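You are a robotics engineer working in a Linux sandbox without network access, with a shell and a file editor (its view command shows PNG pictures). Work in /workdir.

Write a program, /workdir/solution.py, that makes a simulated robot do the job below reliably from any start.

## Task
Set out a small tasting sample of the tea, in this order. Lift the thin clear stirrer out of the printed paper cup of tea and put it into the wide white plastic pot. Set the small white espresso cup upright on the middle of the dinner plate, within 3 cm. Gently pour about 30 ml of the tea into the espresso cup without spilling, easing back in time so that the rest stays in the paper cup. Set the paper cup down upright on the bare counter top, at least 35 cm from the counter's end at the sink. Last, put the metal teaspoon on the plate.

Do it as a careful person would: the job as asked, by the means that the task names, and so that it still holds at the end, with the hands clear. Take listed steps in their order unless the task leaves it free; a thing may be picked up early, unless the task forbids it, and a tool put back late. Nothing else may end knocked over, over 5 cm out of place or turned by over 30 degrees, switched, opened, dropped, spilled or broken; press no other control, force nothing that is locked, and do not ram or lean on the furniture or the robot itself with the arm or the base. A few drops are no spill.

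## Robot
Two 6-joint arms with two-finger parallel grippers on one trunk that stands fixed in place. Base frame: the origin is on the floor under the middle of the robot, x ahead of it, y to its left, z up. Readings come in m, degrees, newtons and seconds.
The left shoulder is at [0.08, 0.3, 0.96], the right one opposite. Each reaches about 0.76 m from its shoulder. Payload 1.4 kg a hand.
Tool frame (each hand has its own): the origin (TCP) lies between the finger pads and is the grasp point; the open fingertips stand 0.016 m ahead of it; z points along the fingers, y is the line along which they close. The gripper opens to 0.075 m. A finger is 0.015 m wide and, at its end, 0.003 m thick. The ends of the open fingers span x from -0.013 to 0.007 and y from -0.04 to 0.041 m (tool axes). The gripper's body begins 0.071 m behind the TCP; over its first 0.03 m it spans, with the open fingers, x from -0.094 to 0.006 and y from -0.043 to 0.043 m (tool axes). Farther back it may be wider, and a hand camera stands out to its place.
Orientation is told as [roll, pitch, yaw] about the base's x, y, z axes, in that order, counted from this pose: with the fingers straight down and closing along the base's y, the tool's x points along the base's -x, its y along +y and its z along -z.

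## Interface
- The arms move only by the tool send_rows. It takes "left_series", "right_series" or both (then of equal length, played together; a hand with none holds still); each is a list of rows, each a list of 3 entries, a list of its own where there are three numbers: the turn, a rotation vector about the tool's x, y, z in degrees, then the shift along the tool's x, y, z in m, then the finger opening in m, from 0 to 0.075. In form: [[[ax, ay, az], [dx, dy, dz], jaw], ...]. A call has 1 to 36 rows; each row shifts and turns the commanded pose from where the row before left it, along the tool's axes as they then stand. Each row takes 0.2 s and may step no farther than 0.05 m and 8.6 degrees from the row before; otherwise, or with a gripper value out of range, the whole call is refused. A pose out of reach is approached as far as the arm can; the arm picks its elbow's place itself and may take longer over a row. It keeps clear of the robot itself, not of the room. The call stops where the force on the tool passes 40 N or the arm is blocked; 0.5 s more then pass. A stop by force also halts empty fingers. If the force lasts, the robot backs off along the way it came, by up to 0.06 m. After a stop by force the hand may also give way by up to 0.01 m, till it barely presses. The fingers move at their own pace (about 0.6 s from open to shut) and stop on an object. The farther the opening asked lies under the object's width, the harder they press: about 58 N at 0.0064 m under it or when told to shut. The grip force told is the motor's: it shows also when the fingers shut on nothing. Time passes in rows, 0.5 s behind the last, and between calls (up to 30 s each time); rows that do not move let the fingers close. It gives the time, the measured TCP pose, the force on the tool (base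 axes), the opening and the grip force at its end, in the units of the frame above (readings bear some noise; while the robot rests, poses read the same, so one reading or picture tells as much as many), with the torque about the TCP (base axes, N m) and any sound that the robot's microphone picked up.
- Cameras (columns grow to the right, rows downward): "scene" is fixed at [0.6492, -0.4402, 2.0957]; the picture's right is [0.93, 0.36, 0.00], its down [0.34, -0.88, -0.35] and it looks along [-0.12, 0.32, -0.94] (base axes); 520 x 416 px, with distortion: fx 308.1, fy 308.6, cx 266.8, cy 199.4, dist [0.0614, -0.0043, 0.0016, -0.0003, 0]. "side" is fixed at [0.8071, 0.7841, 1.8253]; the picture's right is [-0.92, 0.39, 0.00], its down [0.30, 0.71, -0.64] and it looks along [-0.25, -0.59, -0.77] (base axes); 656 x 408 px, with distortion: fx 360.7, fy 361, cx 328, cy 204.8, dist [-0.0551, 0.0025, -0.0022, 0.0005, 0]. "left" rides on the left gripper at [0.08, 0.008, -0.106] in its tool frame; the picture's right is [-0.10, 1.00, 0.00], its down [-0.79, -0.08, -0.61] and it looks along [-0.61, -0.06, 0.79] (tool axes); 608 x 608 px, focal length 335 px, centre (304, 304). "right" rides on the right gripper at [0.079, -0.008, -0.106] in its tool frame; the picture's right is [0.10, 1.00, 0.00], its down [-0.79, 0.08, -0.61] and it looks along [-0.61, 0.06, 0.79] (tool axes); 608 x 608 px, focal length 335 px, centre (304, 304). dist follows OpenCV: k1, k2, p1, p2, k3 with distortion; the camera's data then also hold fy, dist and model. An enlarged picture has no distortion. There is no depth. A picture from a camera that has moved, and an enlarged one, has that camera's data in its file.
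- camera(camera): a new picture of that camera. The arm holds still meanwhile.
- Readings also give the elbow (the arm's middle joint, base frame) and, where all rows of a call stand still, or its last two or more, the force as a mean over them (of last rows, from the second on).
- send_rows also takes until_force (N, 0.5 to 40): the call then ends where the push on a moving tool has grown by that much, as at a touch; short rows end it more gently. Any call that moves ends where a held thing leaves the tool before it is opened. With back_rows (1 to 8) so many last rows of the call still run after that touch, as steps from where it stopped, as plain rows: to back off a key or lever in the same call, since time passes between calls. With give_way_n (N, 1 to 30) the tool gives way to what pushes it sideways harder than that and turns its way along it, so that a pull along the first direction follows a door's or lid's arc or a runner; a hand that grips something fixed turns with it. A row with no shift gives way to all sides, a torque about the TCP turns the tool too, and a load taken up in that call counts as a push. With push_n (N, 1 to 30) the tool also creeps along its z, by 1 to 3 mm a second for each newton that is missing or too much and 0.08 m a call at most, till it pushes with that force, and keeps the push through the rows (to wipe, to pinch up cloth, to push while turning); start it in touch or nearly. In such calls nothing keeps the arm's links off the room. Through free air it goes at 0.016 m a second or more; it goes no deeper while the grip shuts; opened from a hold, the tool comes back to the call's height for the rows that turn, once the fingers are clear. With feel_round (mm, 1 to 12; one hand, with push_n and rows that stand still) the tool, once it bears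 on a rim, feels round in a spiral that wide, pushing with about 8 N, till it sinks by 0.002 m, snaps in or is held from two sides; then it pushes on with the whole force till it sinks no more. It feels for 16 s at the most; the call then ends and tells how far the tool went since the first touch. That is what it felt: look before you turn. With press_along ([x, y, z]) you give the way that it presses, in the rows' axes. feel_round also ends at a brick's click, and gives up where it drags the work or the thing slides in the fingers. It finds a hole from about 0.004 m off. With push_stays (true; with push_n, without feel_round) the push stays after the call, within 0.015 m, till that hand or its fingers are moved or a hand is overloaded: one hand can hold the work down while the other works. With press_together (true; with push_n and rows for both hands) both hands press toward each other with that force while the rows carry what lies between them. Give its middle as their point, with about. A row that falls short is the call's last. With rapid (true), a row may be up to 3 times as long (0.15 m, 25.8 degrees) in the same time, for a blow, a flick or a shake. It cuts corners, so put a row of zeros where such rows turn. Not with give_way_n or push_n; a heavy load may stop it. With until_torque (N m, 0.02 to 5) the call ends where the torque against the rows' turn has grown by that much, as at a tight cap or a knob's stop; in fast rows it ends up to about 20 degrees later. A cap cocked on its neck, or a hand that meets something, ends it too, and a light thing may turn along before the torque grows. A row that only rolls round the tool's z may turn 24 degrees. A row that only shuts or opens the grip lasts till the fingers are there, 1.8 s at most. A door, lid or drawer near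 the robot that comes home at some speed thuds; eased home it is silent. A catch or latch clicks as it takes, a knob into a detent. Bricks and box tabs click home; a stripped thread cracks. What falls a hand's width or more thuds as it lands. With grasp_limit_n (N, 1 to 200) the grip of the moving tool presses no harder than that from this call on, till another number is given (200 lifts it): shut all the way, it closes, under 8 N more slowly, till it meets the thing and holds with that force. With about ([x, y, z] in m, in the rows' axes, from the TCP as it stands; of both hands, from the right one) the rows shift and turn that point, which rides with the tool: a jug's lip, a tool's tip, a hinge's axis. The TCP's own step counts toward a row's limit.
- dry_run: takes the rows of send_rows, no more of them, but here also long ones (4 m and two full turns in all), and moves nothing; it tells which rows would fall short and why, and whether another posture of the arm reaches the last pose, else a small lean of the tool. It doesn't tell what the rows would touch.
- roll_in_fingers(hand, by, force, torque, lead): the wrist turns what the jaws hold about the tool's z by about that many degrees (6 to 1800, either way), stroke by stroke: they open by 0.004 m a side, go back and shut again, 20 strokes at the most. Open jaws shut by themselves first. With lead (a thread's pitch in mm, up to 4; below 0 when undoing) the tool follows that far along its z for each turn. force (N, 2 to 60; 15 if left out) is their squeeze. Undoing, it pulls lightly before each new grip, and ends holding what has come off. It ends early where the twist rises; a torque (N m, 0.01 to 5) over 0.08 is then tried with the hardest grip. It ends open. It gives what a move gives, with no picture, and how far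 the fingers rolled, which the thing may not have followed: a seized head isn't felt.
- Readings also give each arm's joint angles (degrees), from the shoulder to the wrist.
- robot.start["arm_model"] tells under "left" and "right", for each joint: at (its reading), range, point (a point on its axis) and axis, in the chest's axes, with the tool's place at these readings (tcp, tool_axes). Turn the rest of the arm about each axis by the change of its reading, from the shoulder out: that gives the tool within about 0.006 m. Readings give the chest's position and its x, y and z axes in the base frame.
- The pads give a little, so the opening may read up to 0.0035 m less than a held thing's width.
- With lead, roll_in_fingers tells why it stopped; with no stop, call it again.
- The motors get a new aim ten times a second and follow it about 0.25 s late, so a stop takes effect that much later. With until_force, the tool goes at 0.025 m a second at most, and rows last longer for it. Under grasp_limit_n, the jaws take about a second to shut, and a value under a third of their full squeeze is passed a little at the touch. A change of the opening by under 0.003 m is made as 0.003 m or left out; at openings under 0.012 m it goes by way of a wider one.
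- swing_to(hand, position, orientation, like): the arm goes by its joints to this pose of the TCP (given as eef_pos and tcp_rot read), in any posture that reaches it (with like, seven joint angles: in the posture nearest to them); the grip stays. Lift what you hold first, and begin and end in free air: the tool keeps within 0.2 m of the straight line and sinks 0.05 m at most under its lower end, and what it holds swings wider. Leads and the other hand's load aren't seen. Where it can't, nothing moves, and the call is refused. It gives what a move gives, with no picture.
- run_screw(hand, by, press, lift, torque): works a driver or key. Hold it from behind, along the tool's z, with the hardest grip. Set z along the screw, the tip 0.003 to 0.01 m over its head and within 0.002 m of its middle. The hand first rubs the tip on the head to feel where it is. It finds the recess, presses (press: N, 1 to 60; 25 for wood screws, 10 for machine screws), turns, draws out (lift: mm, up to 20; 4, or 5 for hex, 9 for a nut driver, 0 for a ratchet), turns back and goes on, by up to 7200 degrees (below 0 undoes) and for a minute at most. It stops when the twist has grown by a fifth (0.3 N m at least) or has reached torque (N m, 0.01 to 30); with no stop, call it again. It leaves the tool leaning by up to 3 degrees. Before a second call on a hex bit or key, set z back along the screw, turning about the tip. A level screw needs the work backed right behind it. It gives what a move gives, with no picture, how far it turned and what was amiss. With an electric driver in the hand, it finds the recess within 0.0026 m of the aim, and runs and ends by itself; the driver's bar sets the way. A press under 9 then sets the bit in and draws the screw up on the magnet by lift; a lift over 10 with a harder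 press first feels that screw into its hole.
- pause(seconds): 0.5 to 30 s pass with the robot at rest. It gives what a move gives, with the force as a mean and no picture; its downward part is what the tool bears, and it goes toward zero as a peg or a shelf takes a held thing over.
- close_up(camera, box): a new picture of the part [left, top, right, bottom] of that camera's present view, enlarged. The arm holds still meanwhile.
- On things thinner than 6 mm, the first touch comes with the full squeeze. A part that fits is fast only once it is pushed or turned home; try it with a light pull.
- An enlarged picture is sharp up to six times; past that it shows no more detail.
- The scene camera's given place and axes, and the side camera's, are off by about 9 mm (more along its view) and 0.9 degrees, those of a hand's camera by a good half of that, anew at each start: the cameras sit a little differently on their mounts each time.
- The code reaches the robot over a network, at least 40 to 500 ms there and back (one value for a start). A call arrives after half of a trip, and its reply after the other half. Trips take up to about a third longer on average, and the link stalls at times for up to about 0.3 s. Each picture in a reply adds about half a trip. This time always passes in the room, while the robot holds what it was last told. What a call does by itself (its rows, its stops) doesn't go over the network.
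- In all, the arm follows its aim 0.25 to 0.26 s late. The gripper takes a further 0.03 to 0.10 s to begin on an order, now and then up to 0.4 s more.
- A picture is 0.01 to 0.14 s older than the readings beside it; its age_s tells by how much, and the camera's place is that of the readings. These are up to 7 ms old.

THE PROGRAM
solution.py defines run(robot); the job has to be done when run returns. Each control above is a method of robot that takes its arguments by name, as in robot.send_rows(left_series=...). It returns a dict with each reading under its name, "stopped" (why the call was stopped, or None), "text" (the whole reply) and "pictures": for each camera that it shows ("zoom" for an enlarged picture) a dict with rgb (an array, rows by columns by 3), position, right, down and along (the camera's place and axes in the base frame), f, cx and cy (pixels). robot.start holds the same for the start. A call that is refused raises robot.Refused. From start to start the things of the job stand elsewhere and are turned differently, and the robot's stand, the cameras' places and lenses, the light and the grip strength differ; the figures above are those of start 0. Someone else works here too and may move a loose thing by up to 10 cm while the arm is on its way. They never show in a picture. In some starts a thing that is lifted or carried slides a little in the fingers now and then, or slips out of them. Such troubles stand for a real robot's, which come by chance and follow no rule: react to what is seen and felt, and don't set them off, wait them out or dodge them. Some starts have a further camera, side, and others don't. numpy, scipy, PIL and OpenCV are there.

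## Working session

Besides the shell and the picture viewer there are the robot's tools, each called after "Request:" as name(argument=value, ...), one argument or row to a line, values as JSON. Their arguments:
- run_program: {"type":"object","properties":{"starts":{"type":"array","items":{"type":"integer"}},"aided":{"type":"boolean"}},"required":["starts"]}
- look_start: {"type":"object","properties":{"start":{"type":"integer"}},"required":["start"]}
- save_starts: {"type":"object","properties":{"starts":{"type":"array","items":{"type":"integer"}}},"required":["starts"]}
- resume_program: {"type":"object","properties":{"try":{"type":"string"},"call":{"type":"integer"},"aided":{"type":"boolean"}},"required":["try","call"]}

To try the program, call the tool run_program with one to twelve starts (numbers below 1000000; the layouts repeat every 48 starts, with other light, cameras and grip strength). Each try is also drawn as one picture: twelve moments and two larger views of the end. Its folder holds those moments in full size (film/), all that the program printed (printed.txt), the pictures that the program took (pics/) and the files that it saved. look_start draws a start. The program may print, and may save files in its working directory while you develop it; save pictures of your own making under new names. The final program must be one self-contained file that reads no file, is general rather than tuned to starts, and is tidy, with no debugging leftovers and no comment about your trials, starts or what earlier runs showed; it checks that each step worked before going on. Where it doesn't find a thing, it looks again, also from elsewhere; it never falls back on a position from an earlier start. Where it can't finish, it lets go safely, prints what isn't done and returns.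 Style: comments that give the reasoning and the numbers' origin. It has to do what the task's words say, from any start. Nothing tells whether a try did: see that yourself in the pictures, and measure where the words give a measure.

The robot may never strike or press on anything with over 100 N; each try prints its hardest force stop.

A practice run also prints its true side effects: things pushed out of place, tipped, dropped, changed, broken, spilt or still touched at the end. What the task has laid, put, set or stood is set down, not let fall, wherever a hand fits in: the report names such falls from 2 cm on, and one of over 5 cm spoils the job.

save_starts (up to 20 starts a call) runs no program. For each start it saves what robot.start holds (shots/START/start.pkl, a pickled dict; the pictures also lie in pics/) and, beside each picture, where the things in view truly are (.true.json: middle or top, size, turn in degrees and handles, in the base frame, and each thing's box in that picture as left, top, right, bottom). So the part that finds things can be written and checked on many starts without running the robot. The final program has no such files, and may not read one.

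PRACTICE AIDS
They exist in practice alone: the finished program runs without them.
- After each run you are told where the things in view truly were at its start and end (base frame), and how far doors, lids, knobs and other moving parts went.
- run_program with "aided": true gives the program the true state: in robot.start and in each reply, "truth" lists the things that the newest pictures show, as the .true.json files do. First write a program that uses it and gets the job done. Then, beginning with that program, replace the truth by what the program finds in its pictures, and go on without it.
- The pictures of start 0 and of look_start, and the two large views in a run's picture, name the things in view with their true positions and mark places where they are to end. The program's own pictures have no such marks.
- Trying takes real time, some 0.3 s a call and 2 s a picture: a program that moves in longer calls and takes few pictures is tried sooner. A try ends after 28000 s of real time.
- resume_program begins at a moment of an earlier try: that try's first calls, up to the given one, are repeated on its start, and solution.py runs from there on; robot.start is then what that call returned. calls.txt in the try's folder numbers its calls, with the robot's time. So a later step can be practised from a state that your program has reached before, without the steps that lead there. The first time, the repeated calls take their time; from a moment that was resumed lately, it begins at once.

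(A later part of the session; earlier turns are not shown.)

```bash
cd /workdir && cat src/c_arm.py
```

```text
# ---------------------------------------------------------------------------- the arms
# Link sizes are those of robot.start["arm_model"], reduced to a closed form: a turntable, three
# parallel hinges and a wrist whose last two axes meet.
SHOULDER_OUT, UPPER_ARM, FOREARM, FOREARM_BEND, WRIST_LINK = 0.02, 0.2639, 0.2522, 13.78, 0.074
WRIST = np.array([-0.044, 0.0, -0.1663])   # where the last two axes meet, in the tool's frame
CAMERA, CAMERA_AXES = np.array([0.08, 0.0, -0.106]), np.array([[0, 1, 0], [-0.79, 0, -0.61], [-0.61, 0, 0.79]])
LINK_RADIUS, OPEN = 0.04, 0.075

# The hand as balls (x, y, z, radius) in the tool's frame, from side views of it. A finger's y
# counts from its pad. The hand's camera is a 2 cm cube on a rod and hangs lowest when the fingers point ahead.
FINGER_BALLS = np.array([
    [0.005, 0.001, 0.014, 0.002], [-0.004, 0.001, 0.014, 0.002], [0.003, 0.003, -0.002, 0.004],
    [-0.014, 0.003, 0.0, 0.004], [0.0, 0.006, -0.02, 0.007], [-0.026, 0.006, -0.02, 0.007],
    [-0.004, 0.012, -0.048, 0.012], [-0.035, 0.012, -0.046, 0.012], [-0.06, 0.012, -0.056, 0.011],
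    [-0.082, 0.012, -0.061, 0.01]])
BODY_BALLS = np.array(
    [[x, y, -0.083, 0.016] for x in (-0.008, -0.044, -0.08) for y in (-0.032, 0, 0.032)]
    + [[-0.044, 0, -0.125, 0.033], [-0.044, 0, -0.166, 0.042], [0.092, 0, -0.122, 0.016]]
    + [[x, 0, -0.126, 0.008] for x in (0.0, 0.025, 0.05, 0.07)])

# A finger's silhouette in the hand's camera: outer edge, tip, inner edge.
FINGER_EDGE = np.array([[0.007, 0.0197, -0.04], [0.007, 0.0076, -0.011], [0.007, 0.0027, 0.016],
                        [0.007, 0.0001, 0.016], [-0.006, 0.0001, 0.0157], [-0.031, 0.0009, -0.015],
                        [-0.0433, 0.0017, -0.03]])
FINGER_BASE = np.array([[x, y, -0.062] for x in (0.008, -0.06) for y in (0.0, 0.027)])
PALM = np.array([[x, y, z] for x in (0.008, -0.09) for y in (-0.066, 0.066) for z in (-0.063, -0.09)])


def both_fingers(points, opening):
    out = points + np.eye(points.shape[1])[1] * opening / 2
    return out, out * (1 - 2 * np.eye(points.shape[1])[1])


def straight(start, end, count=12):
    """Poses along a straight line and an even turn, both ends included."""
    share = np.linspace(0, 1, count)[:, None]
    spin = rotvec_of(start[:3, :3].T @ end[:3, :3])
    return rigid(start[:3, :3] @ turn(share * spin), start[:3, 3] + share * (end[:3, 3] - start[:3, 3]))


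def backed(poses, back, up):
    """Tool poses drawn back level, against the way that the fingers point, and raised."""
    ahead = (poses[..., :3, 2] - 0.2 * poses[..., :3, 0]) * [1, 1, 0]   # x tells when the fingers point down
    return shifted(poses, up * UP - back * unit(ahead))


Sighting = namedtuple("Sighting", "fits shares")


class Misreading:
    """How the arms truly lie against their readings, as a Kalman filter's mean and covariance.

    A shift (m) and a turn of the trunk in the map and an offset for each joint (degrees) account
    for all postures to 1.5 mm and 0.3 degrees. The shift is mostly the scene camera's own error.
    """
    SPREAD = np.array([0.02, 0.02, 0.004, 0.7, 0.9, 0.9] + [0.6, 0.7, 0.8, 2.5, 2.5, 2.5] * 2)
    # From look to look; no weight takes up the turntable's play.
    DRIFT = np.array([0.002, 0.002, 0.001, 0.05, 0.05, 0.05] + [0.3, 0.1, 0.15, 0.3, 0.3, 0.3] * 2)
    CHEST = np.array([0.0, 0.0, 0.96])

    def __init__(self):
        self.mean, self.doubt = 0 * self.SPREAD, np.diag(self.SPREAD ** 2)

    def trunk(self, error):
        return rigid(turn(np.radians(error[..., 3:6])), error[..., :3] + self.CHEST) @ rigid(place=-self.CHEST)

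    def widen(self):
        """After a look that found nothing, the belief itself may be at fault."""
        self.doubt += np.diag((0.25 * self.SPREAD) ** 2)


class Arm:
    """One arm. Its poses are told as they truly are, in the frame of the map."""

    def __init__(self, cell, side):
        self.cell, self.side = cell, side
        self.sign = 1 if side == "right" else -1
        model, chest = cell.robot.start["arm_model"][side], cell.robot.start["chest position"]
        self.root = np.array([*model["point"][0][:2], model["point"][1][2]]) + chest
        self.limits = np.delete(model["range"], 2, axis=0)   # the third entry is no joint
        self.error = cell.misreading
        self.own = np.arange(6) + (6 if side == "right" else 12)   # its joints' entries there
        self.calibrated = False
        self.mount = None          # correction of the camera's place on the hand, once measured
        self.command = self.reading()
        self.jaw = OPEN
        self.exit = None           # how far back and up it has to go to be clear of a thing
        self.load = None           # the thing held,
        self.grip = None           # and its pose in the tool's frame

    # -- where it is

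    def told(self, what):
        return self.cell.readings[f"{self.side}_{what}"]

    def reading(self):
        angles = Rotation.from_euler("xyz", self.told("tcp_rot"), degrees=True)
        return rigid(angles.as_matrix() @ FINGERS_DOWN, self.told("eef_pos"))

    def from_readings(self, poses, error=None):
        error = self.error.mean if error is None else error
        return self.error.trunk(error) @ self.forward(self.inverse(poses)[0] + error[..., self.own])

    def to_readings(self, poses):
        return self.forward(self.solve(poses)[0])

    @property
    def pose(self):
        return self.from_readings(self.reading())

    def azimuth_of(self, place):
        return bearing(place - self.root)

    # -- kinematics

    def solve(self, poses):
        """Joint readings, and the slack: the least of degrees to a joint's end and millimetres to full stretch."""
        joints, slack = self.inverse(np.linalg.inv(self.error.trunk(self.error.mean)) @ poses)
        joints = joints - self.error.mean[self.own]
        return joints, np.minimum(slack, np.minimum(joints - self.limits[:, 0], self.limits[:, 1] - joints).min(-1))

    def inverse(self, poses):
        """The same for a faultless arm whose joints have no ends."""
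        wrist = poses[..., :3, 3] + poses[..., :3, :3] @ WRIST - self.root
        swing = bearing(wrist)
        axes = about(2, -swing) @ poses[..., :3, :3]
        sideways = np.degrees(np.arcsin(np.clip(axes[..., 1, 2], -1, 1)))
        dip = np.degrees(np.arctan2(-axes[..., 0, 2], -axes[..., 2, 2]))
        rest = np.swapaxes(about(1, dip) @ about(0, sideways) @ FINGERS_DOWN, -1, -2) @ axes
        out = np.hypot(wrist[..., 0], wrist[..., 1]) - SHOULDER_OUT + WRIST_LINK * np.sin(np.radians(dip))
        high = wrist[..., 2] + WRIST_LINK * np.cos(np.radians(dip))
        span = np.hypot(out, high)
        bend = np.arccos(np.clip((span ** 2 - UPPER_ARM ** 2 - FOREARM ** 2) / (2 * UPPER_ARM * FOREARM), -1, 1))
        shoulder = np.degrees(np.arctan2(out, high)
                              - np.arctan2(FOREARM * np.sin(bend), UPPER_ARM + FOREARM * np.cos(bend)))
        elbow = np.degrees(bend) + FOREARM_BEND
        joints = np.stack([self.sign * swing, shoulder, elbow, dip + 180 - shoulder - elbow,
                           90 - self.sign * sideways, self.sign * bearing(rest[..., :, 0])], -1)
        # Near the turntable's axis, and with the wrist bent far aside, small moves need fast joints.
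        return joints, np.minimum.reduce([1000 * (UPPER_ARM + FOREARM - span), 72 - np.abs(sideways),
                                          1000 * (np.hypot(wrist[..., 0], wrist[..., 1]) - 0.13)])

    def skeleton(self, joints):
        """Shoulder, elbow, end of the forearm and wrist (... x 4 x 3) of that faultless arm."""
        lean = np.radians(np.cumsum(joints[..., 1:4], -1) - [0, FOREARM_BEND, 0])
        lengths = np.array([UPPER_ARM, FOREARM, WRIST_LINK])
        out, high = (np.insert(np.cumsum(lengths * f(lean), -1), 0, 0, axis=-1) for f in (np.sin, np.cos))
        radial = heading(self.sign * joints[..., :1])
        return self.root + (out + SHOULDER_OUT)[..., None] * radial + high[..., None] * UP

    def forward(self, joints):
        axes = (about(2, self.sign * joints[..., 0]) @ about(1, joints[..., 1:4].sum(-1) - 180)
                @ about(0, self.sign * (90 - joints[..., 4])) @ FINGERS_DOWN @ about(2, self.sign * joints[..., 5]))
        return rigid(axes, self.skeleton(joints)[..., 3, :] - axes @ WRIST)

    def around(self, start, end, count=16):
        """A path that is straight as seen from the turntable; it keeps an upright load upright."""
        swings = np.linspace(*(self.azimuth_of(p[:3, 3]) for p in (start, end)), count)
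        table = rigid(about(2, swings), self.root)
        return table @ straight(np.linalg.inv(table[0]) @ start, np.linalg.inv(table[-1]) @ end, count)

    def by_joints(self, start, end, count=16):
        path = self.from_readings(self.forward(np.linspace(self.solve(start)[0], self.solve(end)[0], count)))
        return np.concatenate([start[None], path[1:-1], end[None]])

    def facing(self, azimuth, radius, height, pitch):
        """A tool pose that points straight away from the turntable."""
        return rigid(pointing(azimuth, pitch), self.root * [1, 1, 0] + radius * heading(azimuth) + height * UP)

    def balls(self, poses, opening, grips=None, load=None):
        """Balls (... x n x 4) that stand for the hand, its load and the arm's links at these poses."""
        own = np.vstack([*both_fingers(FINGER_BALLS, opening), BODY_BALLS])
        bones = self.skeleton(self.solve(poses)[0]) + self.error.mean[:3]
        links = [bones[..., k, :] + share * (bones[..., k + 1, :] - bones[..., k, :])
                 for k, count in enumerate((5, 5, 2)) for share in np.arange(count) / count]
        middles, radii = [carry(poses, own[:, :3]), np.stack(links, -2)], [own[:, 3], [LINK_RADIUS] * len(links)]
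        if grips is not None:
            hull = (load or self.load).hull
            middles, radii = middles + [carry(poses @ grips, hull)], radii + [[0.001] * len(hull)]
        middles = np.concatenate(middles, -2)
        return np.concatenate([middles, np.concatenate(radii)[:, None] + 0 * middles[..., :1]], -1)

    # -- moving

    def send(self, commands, **options):
        """Plays poses, told as readings, one to a row; returns why it stopped, or None."""
        for first in range(0, len(commands), 36):
            chain = np.concatenate([self.command[None], commands[first:first + 36]])
            steps = np.linalg.inv(chain[:-1]) @ chain[1:]
            rows = [[np.degrees(rotvec_of(s[:3, :3])).tolist(), s[:3, 3].tolist(), self.jaw] for s in steps]
            reply = self.cell.call("send_rows", **{f"{self.side}_series": rows}, **options)
            self.command = chain[-1]
            # The joints' give explains 2 cm and 3 degrees; beyond that the robot has dropped the rest of its aim.
            short = np.linalg.norm((self.command - self.reading())[:3, 3]) > 0.035 or turn_between(self.command, self.reading()) > 6
            if reply["stopped"] or short or "out of reach" in reply["text"]:
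                self.command = self.reading()
                return reply["stopped"] or "out of reach"
        return None

    def follow(self, path, speed, spin, keep_lag):
        """Runs along a path that begins at the tool, easing in and out, at up to m/s and degrees/s.

        The soft joints leave the tool some millimetres off its command. A long move ends with the
        command on the path; keep_lag carries the present lag along, which suits short moves.
        """
        path = self.to_readings(path)
        spins = rotvec_of(np.swapaxes(path[:-1, :3, :3], 1, 2) @ path[1:, :3, :3])
        moves = np.diff(path[:, :3, 3], axis=0)
        joint_moves = np.abs(np.diff(self.inverse(path)[0], axis=0)).max(1)
        seconds = np.maximum.reduce([np.linalg.norm(moves, axis=1) / speed, joint_moves / 45,
                                     np.degrees(np.linalg.norm(spins, axis=1)) / spin]) + 1e-6
        clock = np.r_[0, np.cumsum(seconds)]
        count = int(np.ceil(clock[-1] / 0.2)) + 2
        pace = np.minimum(np.minimum(np.arange(1, count + 1), np.arange(count, 0, -1)) / 3, 1)
        pace = np.minimum(pace * max(1, clock[-1] / 0.2 / pace.sum()), 1)
        share = np.cumsum(pace) / pace.sum()
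        at = np.interp(share * clock[-1], clock, np.arange(len(path)))
        k = np.minimum(at.astype(int), len(moves) - 1)
        part = (at - k)[:, None]
        poses = rigid(path[k, :3, :3] @ turn(part * spins[k]), path[k, :3, 3] + part * moves[k])
        left = np.ones((count, 1)) if keep_lag else 1 - share[:, None]
        lag_turn = rotvec_of(path[0, :3, :3].T @ self.command[:3, :3])
        commands = rigid(poses[:, :3, :3] @ turn(left * lag_turn),
                         poses[:, :3, 3] + left * (self.command[:3, 3] - path[0, :3, 3]))
        return self.send(commands)

    def go(self, path, speed, spin, keep_lag=False):
        """A move that has to get through."""
        stopped = self.follow(path, speed, spin, keep_lag)
        if self.load is not None and not self.holding():
            raise Trouble(f"the {self.load.name} has slipped out of the fingers")
        if stopped and stopped != "out of reach":
            raise Trouble(f"the {self.side} arm was stopped: {stopped}")

    def slide(self, goal, speed=0.08, spin=25.0, keep_lag=False):
        self.go(straight(self.pose, goal), speed, spin, keep_lag)

    def touch_down(self, goal):
        """Comes down on the goal and feels for the surface: there the tool stops following its command."""
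        self.slide(goal, 0.04)
        heights = [self.pose[2, 3]]
        for _ in range(8):
            self.slide(shifted(self.pose, -0.004 * UP), keep_lag=True)
            heights.append(self.pose[2, 3])
            # Friction alone can swallow a step or two, so a stall well above the goal has to last.
            steps = 1 if heights[-1] < goal[2, 3] + 0.003 else 3
            if len(heights) > steps and heights[-1 - steps] - heights[-1] < 0.0015 * steps:
                return
        raise Trouble(f"the {self.side} hand finds nothing under it")

    def settle(self, goal, within=0.002, tries=3):
        """Works the command against the joints' friction till the tool is at the goal."""
        for _ in range(tries):
            miss = np.linalg.inv(self.pose) @ goal
            if np.linalg.norm(miss[:3, 3]) < within and np.linalg.norm(rotvec_of(miss[:3, :3])) < 0.025:
                return
            self.slide(goal, keep_lag=True)

    def set_jaw(self, opening, **options):
        self.jaw = float(opening)
        self.send(self.command[None], **options)
        return self.told("gripper_width")

    def holding(self):
        """Whether the fingers still feel their load."""
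        low, high = self.load.widths
        return low < self.told("gripper_width") < high and self.told("gripper_force") > 3

    # -- looking

    def picture(self, box=None):
        """A picture of the hand's camera, or a part of it enlarged, told in the tool's frame."""
        if box is None:
            view = View(self.cell.call("camera", camera=self.side)["pictures"][self.side])
        else:
            view = View(self.cell.call("close_up", camera=self.side, box=box)["pictures"]["zoom"])
        view = view.moved(np.linalg.inv(self.reading()))
        if self.mount is None:
            self.mount = self.measure_mount(view)
        return view.moved(self.mount).without(PALM)

    def past_fingers(self, view):
        """Such a picture told in the map, with the fingers and their load masked."""
        hulls = list(both_fingers(np.vstack([FINGER_EDGE, FINGER_BASE]), self.told("gripper_width")))
        if self.load is not None:
            hulls.append(carry(self.grip, self.load.hull))
        return view.without(*hulls).moved(self.pose)

    def measure_mount(self, view):
        """The camera sits up to 1 cm beside its given place and 2 cm before or behind it; the fingers in its picture tell."""
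        points, along = polyline(FINGER_EDGE, [20, 12, 4, 8, 14, 10])
        outline = np.vstack(both_fingers(points, self.told("gripper_width"))), np.vstack(both_fingers(along, 0))
        shifts = box_of_shifts(view, 0.014, 0.001, 0.03, 0.002)
        start = np.r_[shifts[edge_match(view, edge_field(view, 1.2), outline, shifts).argmax()], 0, 0, 0]
        x, found, *_ = fit(view, lambda x: placed(outline, rigid(turn(x[3:]), x[:3])), start, [0.008] * 6, (4, 3, 2, 2))
        if found.mean() < 0.8:
            raise Trouble(f"the {self.side} camera does not show its fingers")
        return np.linalg.inv(rigid(turn(x[3:]), x[:3]))

    def sight(self, view, anchor=None):
        """Learns how the arm truly lies by laying the map's things on a picture of its camera.

        All but the anchor may stand 2 mm off their places. Nothing is learnt unless the anchor fits,
        or with none in view the whole. Tells that, and the share of its edges that each thing in view shows.
        """
        view, reading, pose, error = self.past_fingers(view), self.reading(), self.pose, self.error
        things = [anchor] * (anchor is not None) + [t for t in self.cell.landmarks() if t is not anchor]
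        outlines = [self.in_sight(view, t, things) for t in things]
        owner = np.concatenate([np.full(len(o[0]), k) for k, o in enumerate(outlines)])
        points, along = join(outlines)
        if len(points) < 25:
            return Sighting(False, {})
        # The picture tells the tool's pose only: six blends of the errors, each of unit spread.
        doubt = error.doubt + np.diag(error.DRIFT ** 2 * np.isin(np.arange(18), np.r_[:6, self.own]))
        root = np.linalg.cholesky(doubt)
        moves = self.from_readings(reading, error.mean + 0.01 * root.T) - pose
        blends = root @ np.linalg.svd(moves.reshape(18, 16))[0][:, :6]

        def outline_at(x):
            off = np.pad(np.resize(x[6:], (len(things), 2)), ((0, 0), (0, 1))) * [[t is not anchor] for t in things]
            true = self.from_readings(reading, error.mean + blends @ x[:6])
            return placed((points + 0.002 * off[owner], along), pose @ np.linalg.inv(true))

        start = np.pad(rough_fit(view, outline_at, np.ones(6)), (0, 2 * len(things)))
        x, found, seen, left = fit(view, outline_at, start, np.ones(len(start)), (4, 3, 2, 2))
        shares = {t: found[owner == k].sum() / seen[owner == k].sum()
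                  for k, t in enumerate(things) if seen[owner == k].sum() >= 25}
        fits = shares[anchor] > anchor.likely if anchor in shares else found.sum() > 0.6 * max(seen.sum(), 150)
        fits = fits and np.linalg.norm(x[:6]) < 5
        self.cell.note("sight", self, view, outline_at(x), things[0], (fits, shares, x), self.from_readings(reading, error.mean + blends @ x[:6]))  # DEBUG
        if fits:
            error.mean = error.mean + blends @ x[:6]
            error.doubt = doubt - blends @ (np.eye(6) - left[:6, :6]) @ blends.T
            self.calibrated = True
        return Sighting(fits, shares)

    @staticmethod
    def in_sight(view, thing, things):
        """The part of a thing's outline that neither the hand nor a nearer vessel hides."""
        def distance(t):
            return np.linalg.norm(t.place - view.eye)

        nearer = [carry(t.pose, t.hull) for t in things if isinstance(t, Vessel) and t is not thing
                  and (distance(t) < distance(thing) or not isinstance(thing, Vessel))]
        points, along = thing.edges(view.eye)
        shows = sample(view.without(*nearer).clear, view.project(points)) > 0.99
        shows &= (points - view.eye) @ view.axes[2] > 0.02
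        return points[shows], along[shows]

    def check_grip(self, view):
        """Measures how the held vessel sits in the fingers; returns whether it was seen there."""
        points, along = self.load.edges(view.eye, self.grip)
        outline = points * [1, 1 - self.load.give * self.told("gripper_force"), 1], along

        def slip(x):
            return rigid(turn(x[3:]), x[:3])

        def fitted(start, spread):
            x, found, seen, _ = fit(view, lambda x: placed(outline, slip(x)), start, spread, (4, 3, 2, 2))
            return found.sum() / max(seen.sum(), 20), x

        share, x = fitted(np.zeros(6), [0.002, 0.002, 0.002, 0.03, 0.03, 0.03])
        if share < 0.7:
            # Between the pads it mostly slides and swings about their common axis; a knock can also roll it.
            slides = np.stack(combinations(np.arange(-12, 13) * 0.0015, np.arange(-2, 3) * 0.002, np.arange(-5, 6) * 0.003), 1)
            field, tries = edge_field(view, 1.5), []
            for swing, roll in np.radians(combinations(np.arange(-21, 22, 3), [-6, 0, 6])).T:
                match = edge_match(view, field, placed(outline, rigid(turn([0, swing, roll]))), slides)
                match -= 0.03 * ((slides ** 2).sum(1) / 0.015 ** 2 + (swing / 0.3) ** 2 + (roll / 0.15) ** 2)
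                tries.append((match.max(), *slides[match.argmax()], 0, swing, roll))
            slid = fitted(max(tries)[1:], [0.008, 0.003, 0.008, 0.03, 0.15, 0.06])
            if slid[0] > share + 0.08:
                share, x = slid
        self.cell.note("grip", self, view, placed(outline, slip(x)), self.load, share, slip(x))  # DEBUG
        if share > self.load.likely:
            self.grip = slip(x) @ self.grip
        return share > self.load.likely
```

```bash
cd /workdir && cat src/e_plan.py src/z_debug.py
```

```text
# ---------------------------------------------------------------------------- the map and the planner

class Cell:
    """The robot, the map of the counter, and ways through it."""

    def __init__(self, robot):
        self.robot, self.readings = robot, robot.start
        self.misreading = Misreading()
        self.arms = [Arm(self, "right"), Arm(self, "left")]
        self.overhead = Overhead(self)
        self.plate, self.pot, self.cup, self.espresso = Plate(), Pot(), PaperCup(), EspressoCup()
        self.spoon, self.stirrer = Spoon(), Stirrer()
        self.front, self.end = 0.0, -9.0   # the counter's edges, once seen
        self.bare = None                   # rows of x, y and the radius of bare counter there

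    def call(self, control, **arguments):
        reply = getattr(self.robot, control)(**arguments)
        if "left_eef_pos" in reply:
            self.readings = reply
        return reply

    def holder(self, thing):
        return next((arm for arm in self.arms if arm.load is thing), None)

    def nearest_arm(self, thing):
        return min(self.arms, key=lambda arm: np.linalg.norm(arm.root - thing.place))

    def standing(self):
        things = self.plate, self.pot, self.cup, self.espresso, self.spoon, self.stirrer
        return [t for t in things if t.pose is not None and not self.holder(t)]

    def landmarks(self):
        return [t for t in self.standing() if t.seen and t not in (self.spoon, self.stirrer)]

    # -- weighing poses

    def in_the_way(self, arm):
        """The other arm's balls, if it has a load; an empty one is parked."""
        return [ball for other in self.arms if other is not arm and other.load is not None
                for ball in other.balls(other.pose, other.jaw, other.grip)]

    def gap(self, arm, balls, skip=None):
        """The least distance of each set of this arm's balls from the counter and what stands or is held over it."""
        x, y, z, r = np.moveaxis(balls, -1, 0)
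        # Past the counter's end come the sink's rim, 5 cm higher, and farther on a pan 15 cm high.
        floor = COUNTER + np.interp(self.end - y, [0.02, 0.05, 0.13, 0.17], [0, 0.06, 0.06, 0.17]) * (x + r > self.front)
        if self.plate.pose is not None:
            floor = np.maximum(floor, self.plate.surface(balls[..., :3], 0.7 * r))
        gaps = z - r - floor + 0.012 * ((r > 0.0015) & (r < 0.005))   # the fingertips may touch down
        posts = [post for t in self.standing() if t is not skip for post in t.posts()]
        posts += [(*ball[:2], ball[3] + 0.03, ball[2] + ball[3] + 0.03) for ball in self.in_the_way(arm)]
        for px, py, radius, top in posts:
            beside = np.maximum(np.hypot(x - px, y - py) - radius, 0)
            gaps = np.minimum(gaps, np.hypot(beside, np.maximum(z - top, 0)) - r)
        return gaps.min(-1)

    def strain(self, arm, tools, opening, skip=None, grips=None, load=None):
        """A cost for each row of tool poses (... x k x 4 x 4): infinite where one is out of reach or
        collides, about 1 where it only just works, near 0 with 25 mm or degrees to spare."""
        joints, slack = arm.solve(tools)
        cost, reached = np.full(slack.shape[:-1], np.inf), slack.min(-1) > 1
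        if reached.any():
            grips = None if grips is None else np.broadcast_to(grips, tools.shape)[reached]
            gap = self.gap(arm, arm.balls(tools[reached], opening, grips, load), skip).min(-1)
            bent = ((joints[reached][..., 4:] - [90, 0]) / 140) ** 2   # a straight wrist errs least
            # Within 5 mm of full stretch, the elbow's friction reads as a force of 25 N and more.
            spare = slack[reached].min(-1)
            cost[reached] = (np.exp(-spare / 12) + 3 * np.exp(-spare / 2.5) + bent.sum(-1).max(-1)
                             + np.where(gap > 0, np.exp(-gap / 0.006), np.inf))
        return cost

    def access(self, arm, thing, tools, opening, rise, glide=0.0):
        """The cost of coming and going at these grasps with open fingers, and of lifting from them."""
        back, up = thing.approach
        ways = [backed(tools, share * back, share * up) for share in (0, 0.5, 1)] + [backed(tools, glide, rise)]
        return self.strain(arm, np.stack(ways, -3), opening, thing)

    def placing(self, thing, poses, costs, rise):
        """A function that weighs setting the thing down at each of the poses, for an arm and its grips."""
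        def weigh(arm, grips):
            tools = poses[:, None] @ np.linalg.inv(grips)
            return costs[:, None] + self.access(arm, thing, tools, thing.parting, rise, thing.glide)

        return weigh

    def best_grasp(self, thing, weigh, rise):
        """The cost, arm, tool pose and grip that best suit both taking the thing and what `weigh` has to follow."""
        tools, grips, costs = thing.grasps()
        best = np.inf, None, None, None
        for arm in self.arms:
            cost = costs + self.access(arm, thing, tools, thing.opening, rise)
            able = np.isfinite(cost)
            if able.any():
                distinct, which = np.unique(grips[able].round(6), axis=0, return_inverse=True)
                cost[able] += weigh(arm, distinct).min(0)[which.ravel()]
                k = cost.argmin()
                best = min(best, (cost[k], arm, tools[k], grips[k]), key=lambda plan: plan[0])
        return best

    def bare_spots(self, room):
        """Places with this much bare counter around them that are clear of the things as they now stand."""
        spots = self.bare[self.bare[:, 2] > room]
        for thing in self.standing():
            reach = 0.07 if thing is self.spoon else thing.radius
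            spots = spots[np.linalg.norm(spots[:, :2] - thing.place[:2], axis=1) > reach + room]
        spots = spots[spots[:, 0] < self.plate.place[0]]   # farther back the tall clutter begins
        return np.c_[spots[:, :2], np.full(len(spots), COUNTER)], 0.5 * np.exp((room - spots[:, 2]) / 0.015)

    def stopovers(self, thing, weigh, rise):
        """Poses on the counter, each with the cost of taking the thing anew there and finishing."""
        spots, crowded = self.bare_spots(0.075 if thing is self.spoon else 0.055)
        near = np.argsort(np.linalg.norm(spots - (thing.place + self.plate.place) / 2, axis=1))[:150:3]
        k, angle = combinations(near, np.arange(0, 360, 15))
        poses, (_, grips, costs) = rigid(about(2, angle), spots[k.astype(int)]), thing.grasps()
        onward = np.full(len(poses), np.inf)
        for arm in self.arms:
            finish = costs + weigh(arm, grips).min(0)
            good = [g for g in np.argsort(finish)[:6] if np.isfinite(finish[g])]
            if good:
                taking = self.placing(thing, poses, crowded[k.astype(int)], rise)(arm, grips[good])
                onward = np.minimum(onward, (taking + finish[good]).min(1))
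        return poses[np.isfinite(onward)], onward[np.isfinite(onward)]

    # -- travelling

    def travel(self, arm, goal):
        """Takes the lowest way to the goal that keeps 25 mm from everything, as far as its ends allow."""
        start, ways = arm.pose, []
        for lift, pull in zip(*combinations([0, 0.025, 0.05, 0.09, 0.14, 0.2, 0.28], [0, 0.06, 0.12])):
            top = min(start[2, 3], goal[2, 3]) + lift
            a, b = (shifted(p, max(top - p[2, 3], 0) * UP - pull * (top > p[2, 3]) * heading(arm.azimuth_of(p[:3, 3])))
                    for p in (start, goal))
            for across in (arm.around, arm.by_joints):
                path = np.concatenate([straight(start, a, 5)[:-1], across(a, b, 24), straight(b, goal, 5)[1:]])
                joints, slack = arm.solve(path)
                if slack.min() < min(2, slack[0], slack[-1]) - 0.01 or np.abs(np.diff(joints, axis=0)).max() > 30:
                    continue
                if isinstance(arm.load, Vessel) and tilt_of(path @ arm.grip).max() > tilt_of(start @ arm.grip) + 12:
                    continue
                gap = self.gap(arm, arm.balls(path, arm.jaw, arm.grip))
                allowed = [gap[k] + 0.25 * np.linalg.norm(path[:, :3, 3] - path[k, :3, 3], axis=1) for k in (0, -1)]
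                ways.append(((gap - np.minimum(np.minimum(*allowed), 0.025)).min(), path))
            if ways and max(way[0] for way in ways) > -0.004:
                break
        spare, path = max(ways, key=lambda way: min(way[0], -0.004), default=(-1, None))
        if spare < -0.018:
            raise Trouble(f"no clear way for the {arm.side} arm")
        arm.go(path, *((0.12, 25) if isinstance(arm.load, Vessel) else (0.2, 38)))

    def vantage(self, arm, tool, back, up):
        """A pose with room around it, as nearly as can be this far back and up from the tool pose."""
        less, more = combinations([0, 0.02, 0.04, 0.07, 0.1], [-0.03, -0.015, 0, 0.02, 0.04, 0.07])
        poses = backed(tool, (back - less)[:, None], (up + more)[:, None])
        cost = self.strain(arm, poses[:, None], arm.jaw, grips=arm.grip) + 4 * np.hypot(less, more)
        return poses[cost.argmin()]

    def rest(self, arm):
        """Raises an empty hand over the things and swings it out to its side, off the counter."""
        parked = arm.facing(-70.0 * arm.sign, 0.33, COUNTER + 0.23, 65)
        if np.linalg.norm(arm.pose[:3, 3] - parked[:3, 3]) > 0.05:
            if arm.pose[2, 3] < COUNTER + 0.13:
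                arm.slide(self.vantage(arm, arm.pose, 0.01, COUNTER + 0.15 - arm.pose[2, 3]), 0.15)
            arm.jaw = OPEN
            self.travel(arm, parked)

    def step_aside(self, arm, thing, margin):
        """Takes a loaded hand, over the counter, out of the lines in which the scene camera and the other hand see the thing."""
        swing, inward = combinations(np.arange(-50, 51, 5.0), np.arange(-0.04, 0.33, 0.02))
        table = rigid(about(2, swing), arm.root) @ rigid(place=-arm.root)
        poses = table @ shifted(arm.pose, 0.01 * UP - inward[:, None] * heading(arm.azimuth_of(arm.pose[:3, 3])))
        other = next(other for other in self.arms if other is not arm)
        sights = [self.overhead.lens.eye - thing.place] + [other.root + UP - thing.place] * (arm.load is self.cup)
        balls = arm.balls(poses, arm.jaw, arm.grip)
        clear = np.min([np.linalg.norm(np.cross(balls[..., :3] - thing.place, unit(sight)), axis=-1) - balls[..., 3]
                        for sight in sights], axis=(0, 2))
        cost = (self.strain(arm, poses[:, None], arm.jaw, grips=arm.grip) + (poses[:, 0, 3] < self.front + 0.05)
                + 60 * np.maximum(thing.radius + margin - clear, 0)
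                + 2 * np.linalg.norm(poses[:, :3, 3] - arm.pose[:3, 3], axis=1))
        self.travel(arm, poses[cost.argmin()])

    # -- finding things

    def may_stand(self, thing, place):
        """Whether a place is on the plate or the counter's free front, and not taken by another vessel."""
        if thing is self.plate or not self.plate.seen:
            return True
        distance = {t: np.linalg.norm((place - t.place)[:2]) / t.radius for t in self.landmarks() if t is not thing}
        on_counter = 0.01 < place[0] - self.front < (0.37 if thing is self.spoon else 0.6) and place[1] > self.end + 0.01
        return (distance.pop(self.plate) < 1 or on_counter) and min(distance.values(), default=1) >= 1

    def confirm(self, thing, guesses, least, view=None):
        """Whether the thing shows that much likeness at one of the guesses; if so, the map takes over the best."""
        best = least, None, None
        for guess in guesses:
            if thing is self.plate and self.overhead.correction is None:
                self.overhead.gauge(thing, guess)
            if thing is not self.plate and self.plate.seen:
                guess = rigid(guess[:3, :3], [*guess[:2, 3], self.plate.surface(guess[:3, 3])])
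            picture = view or self.overhead.close_up(guess[:3, 3] + 0.03 * UP, 2 * thing.radius + 0.06)
            look = *thing.examine(picture, guess), picture
            self.note("examine", None, picture, thing.edges(picture.eye, look[1]), thing, *look[:2])  # DEBUG
            best = max(best, look, key=lambda b: b[0])
            if best[0] > thing.sure:
                break
        if best[1] is None:
            return False
        _, thing.pose, thing.view = best
        if thing is self.espresso:
            thing.pose = rigid(about(2, handle_bearing(thing.view, thing)), thing.place)
        return True

    def search(self, thing, thorough):
        """Looks for the thing all over the counter: in a plain picture, in enlargements, then through the hands."""
        def found_in(chart, view=None):
            guesses = [(score, pose) for score, pose in peaks(chart, thing, 15) if self.may_stand(thing, pose[:3, 3])]
            for score, guess in guesses[:4]: self.note("peak", None, chart, None, thing, score, guess)  # DEBUG
            guesses = [pose for score, pose in guesses[:4] if score > 0.25] + [thing.pose] * (thing.pose is not None)
            return self.confirm(thing, guesses, thing.likely, view)

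        if thing is not self.spoon and found_in(self.overhead.chart()):   # the spoon is too thin for that chart
            return True
        if thing is self.plate or not self.plate.seen:
            return found_in(self.overhead.fine_chart((0.25, -0.8), (0.95, 0.6), 0.002))
        low, high = (self.front - 0.05, self.end - 0.05), (self.plate.place[0] + 0.15, self.end + 0.55)
        farther = (low[0], high[1] - 0.15), (high[0], high[1] + 0.35)
        if any(found_in(self.overhead.fine_chart(*part)) for part in ((low, high), farther)):
            return True
        for arm, side in [(arm, side) for arm in self.arms for side in (0.6, 0.15) if thorough]:
            self.calibrate(arm)
            self.travel(arm, arm.facing(arm.azimuth_of(np.array([0.55, -side * arm.sign, 0])), 0.33, COUNTER + 0.27, 62))
            view = arm.picture()
            arm.sight(view)
            view = arm.past_fingers(view)
            self.rest(arm)
            if found_in(from_above([view], low, farther[1], 0.0011), view):
                return True
        return False

    def locate(self, things, thorough=True):
        """Brings the map up to date on these things: first where they were, and failing that anywhere."""
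        for thing in things:
            thing.seen = thing.pose is not None and self.confirm(thing, [thing.pose], thing.sure)
        for thing in things:
            thing.seen = thing.seen or self.search(thing, thorough)

    def lookout(self, arm, place):
        """The cost and tool pose from which the hand's camera best looks down on the place, at about 52 degrees.
        For a far place the hand has to roll, which brings the camera up from under it."""
        aside, radius, height, pitch, roll = combinations(
            np.arange(-20, 21, 5), np.arange(0.3, 0.76, 0.04), np.arange(0.2, 0.5, 0.04), np.arange(0, 81, 10),
            [-100, -70, 0, 70, 100])
        tools = arm.facing(arm.azimuth_of(place) + aside, radius[:, None], COUNTER + height[:, None], pitch)
        tools = tools @ rigid(about(2, roll))
        back = unit(carry(tools, CAMERA[None])[:, 0] - place)
        right, down, along = CAMERA_AXES @ np.einsum("nji,nj->in", tools[:, :3, :3], -back)
        slope = np.degrees(np.arcsin(back[:, 2]))
        # The picture reaches to 0.9, and its lower half shows the fingers. Farther back the tall clutter begins.
        good = (np.abs(right) < 0.65 * along) & (np.abs(down + 0.35 * along) < 0.3 * along)
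        good &= (np.abs(slope - 52) < 11) & (tools[:, 0, 3] < self.front + 0.3)
        for *middle, size in self.in_the_way(arm):
            good &= np.linalg.norm(np.cross(middle - place, back), axis=1) > size + 0.04
        cost = np.full(len(tools), np.inf)
        cost[good] = self.strain(arm, tools[good, None], OPEN) + ((slope[good] - 52) / 12) ** 2 + height[good]
        return cost.min(), arm, tools[cost.argmin()]

    def look_into(self, vessel):
        """A close-up of the vessel from aslant, through an empty hand, and the vessel as it lies in it; or None."""
        mouth = vessel.place + (vessel.height - 0.02) * UP
        cost, arm, tool = min((self.lookout(arm, mouth) for arm in self.arms if arm.load is None), key=lambda t: t[0])
        if np.isinf(cost):
            return None
        self.note("lookout", arm, None, None, vessel, (cost, *tool[:3, 3], np.degrees(np.arcsin(unit(carry(tool, CAMERA[None])[0] - mouth)[2])), arm.solve(tool)[0][5]), None)  # DEBUG
        self.travel(arm, tool)
        view, seen, share = arm.picture(), copy.copy(vessel), 0
        if arm.sight(view).fits:
            view = arm.past_fingers(view)
            zoom = np.linalg.norm(mouth - view.eye) / view.focal[0] / 0.0004   # the shapes are true to 0.5 mm
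            seen.view = arm.past_fingers(arm.picture(view.box(view.project(mouth), zoom)))
            share, seen.pose = vessel.examine(seen.view, vessel.pose)
            self.note("examine", None, seen.view, seen.edges(seen.view.eye), vessel, share, seen.pose)  # DEBUG
        self.rest(arm)
        return seen if share > vessel.likely else None

    def calibrate(self, arm):
        """The arm's first look: from high up, at all the things. Its readings may be 6 degrees off, the map 3 cm."""
        if arm.calibrated:
            return
        middle = np.mean([t.place for t in self.landmarks()], axis=0)
        for aside, pitch in ((0, 48), (15, 40), (-15, 56)):
            arm.jaw = OPEN
            self.travel(arm, arm.facing(arm.azimuth_of(middle) + aside, 0.36, COUNTER + 0.25, pitch))
            with suppress(Trouble):
                if arm.sight(arm.picture()).fits:
                    return
        raise Trouble(f"the {arm.side} hand's camera does not find the things")


import pickle, time, traceback
np.set_printoptions(suppress=True, linewidth=200)
_call = Cell.call
LOG = []
T0 = time.time()
def call(s, name, **kw):
    r = _call(s, name, **kw)
    tag = getattr(s, 'stage', 'start')
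    LOG.append((name, {k: v for k, v in kw.items() if 'series' not in k}, {k: v for k, v in r.items() if k != 'text'} if name != 'send_rows' else {'text': r['text']}, {k: v for k, v in s.readings.items() if k not in ('pictures', 'text')}, tag))
    if name == 'send_rows':
        h = 'right' if 'right_series' in kw else 'left'; a = s.arms[h == 'left']
        out('%d t=%.1f' % (len(LOG) - 1, r['time_s']), h[0], len(kw[h + '_series']), a.pose[:3, 3].round(4), r[h + '_tcp_rot'], 'F', r[h + '_contact_force'], 'w', r[h + '_gripper_width'], r[h + '_gripper_force'],
            *[l for l in r['text'].split('\n') if l and not l.startswith(('left_', 'right_', 'chest', 'time')) and 'joints allow' not in l], r['stopped'] or '')
    return r
LINES = []
def out(*a): LINES.append(' '.join(map(str, a)))
def both(*a): out(*a); _print(*a)
_print = print
print = both
def note(s, kind, arm, view, outline, thing, share, T):
    n = len(LOG) - 1
    if view is not None and outline is not None:
        im = view.rgb[:, :, ::-1].astype(np.uint8).copy(); im[view.clear < .5] //= 2
        for u in view.project(outline[0]): cv2.circle(im, (int(u[0] * 16), int(u[1] * 16)), 12, (0, 255, 0), -1, cv2.LINE_AA, 4)
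        cv2.imwrite('dbg_%03d_%s_%s.jpg' % (n, kind, thing.name.split()[0]), im)
    if kind == 'film':
        v = view.moved(arm.pose); out('  %d film' % n, *np.r_[v.eye, v.axes.ravel(), s.espresso.place, tilt_of(arm.pose @ arm.grip)].round(4))
    elif kind == 'sight':
        out('  %d sight' % n, thing.name, 'ok' if share[0] else 'FAIL', {t.name.split()[0]: round(float(v), 2) for t, v in share[1].items()}, 'z %.1f' % np.linalg.norm(share[2][:6]), 'change', ((T[:3, 3] - arm.pose[:3, 3]) * 1000).round(1), np.degrees(rotvec_of(T[:3, :3] @ arm.pose[:3, :3].T)).round(1), 'off', ((T[:3, 3] - arm.reading()[:3, 3]) * 1000).round())
    elif kind == 'grip': out('  %d grip' % n, thing.name, round(share, 2), (T[:3, 3] * 1000).round(1), np.degrees(rotvec_of(T[:3, :3])).round(1))
    elif kind in ('examine', 'peak'):
        out('  %d' % n, kind, thing.name, round(float(share), 2), T[:3, 3].round(4), bearing(T[:3, 0]).round())
        if kind == 'peak' and thing.name == 'teaspoon': cv2.imwrite('chart_%03d.png' % n, view.rgb[:, :, ::-1].astype(np.uint8))
    elif kind == 'stirrer': out('  %d stirrer in' % n, thing.name, round(float(share), 2), 'lean', bearing(T[:3, 2]).round(), tilt_of(T).round())
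    elif kind == 'plan':
        if T is not None: out('  plan', thing.name, arm.side, round(share, 2), 'az', bearing(T[:3, 2]).round(), 'pitch', (tilt_of(T) - 90).round())
    elif kind == 'map': dump(s, 'state_%03d.pkl' % len(LOG)); out('  map tea', s.tea and round(s.tea, 1), 'sample', round(s.sample, 1), 'handle', s.espresso.pose is not None and bearing(s.espresso.pose[:3, 0]).round(), 'front/end %.3f %.3f' % (s.front, s.end), 'real %.0f' % (time.time() - T0))
    else: out('  %d ' % n + kind, np.round(share, 4 if kind == 'level' else 2))
def dump(s, name):
    keep = s.robot, s.steps, s.readings
    s.robot = s.steps = None; s.readings = {k: v for k, v in s.readings.items() if k != 'pictures'}
    labs = [(t.view, t.view.lab, t.view.clear) for t in (s.plate, s.pot, s.cup, s.espresso, s.spoon) if t.view is not None]
    for v, _, c in labs: v.lab, v.clear = None, np.packbits(c > .5, axis=1)
    pickle.dump(s, open(name, 'wb')); s.robot, s.steps, s.readings = keep
    for v, l, c in labs: v.lab, v.clear = l, c
import sys, types
if __name__ != 'solution':
    _m = sys.modules['solution'] = types.ModuleType('solution')
    for _n, _c in list(globals().items()):
        if isinstance(_c, type) and _c.__module__ == __name__: _c.__module__ = 'solution'; setattr(_m, _n, _c)
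class Unp(pickle.Unpickler):
    def find_class(s, m, n): return globals()[n] if n in globals() and not m.startswith(('numpy', 'builtins', 'collections')) else super().find_class(m, n)
def restore(robot, name):
    import types
    old = Unp(open(name, 'rb')).load(); old.robot = robot
    for v in {id(t.view): t.view for t in (old.plate, old.pot, old.cup, old.espresso, old.spoon) if t.view is not None}.values():
        v.clear = np.unpackbits(v.clear, axis=1)[:, :v.rgb.shape[1]].astype(np.float32)
        v.lab = cv2.GaussianBlur(cv2.cvtColor(v.rgb.astype(np.float32) / 255, cv2.COLOR_RGB2Lab), (0, 0), 0.8)
    d = dict(old.__dict__); init = Cell.__init__; Cell.__init__ = lambda *a: None
    Job.__init__(old, robot); Cell.__init__ = init; d.pop('steps'); old.__dict__.update(d)
    return old
Cell.call, Cell.note = call, note
_run = run
def run(robot):
    try: _run(robot)
    except Exception: both(traceback.format_exc())
    finally:
        open('trace.txt', 'w').write('\n'.join(LINES) + '\n')
        for e in LOG:
            for p in e[2].get('pictures', {}).values(): p['rgb'] = cv2.imencode('.png', p['rgb'])[1]
        pickle.dump(LOG, open('log.pkl', 'wb'))
```

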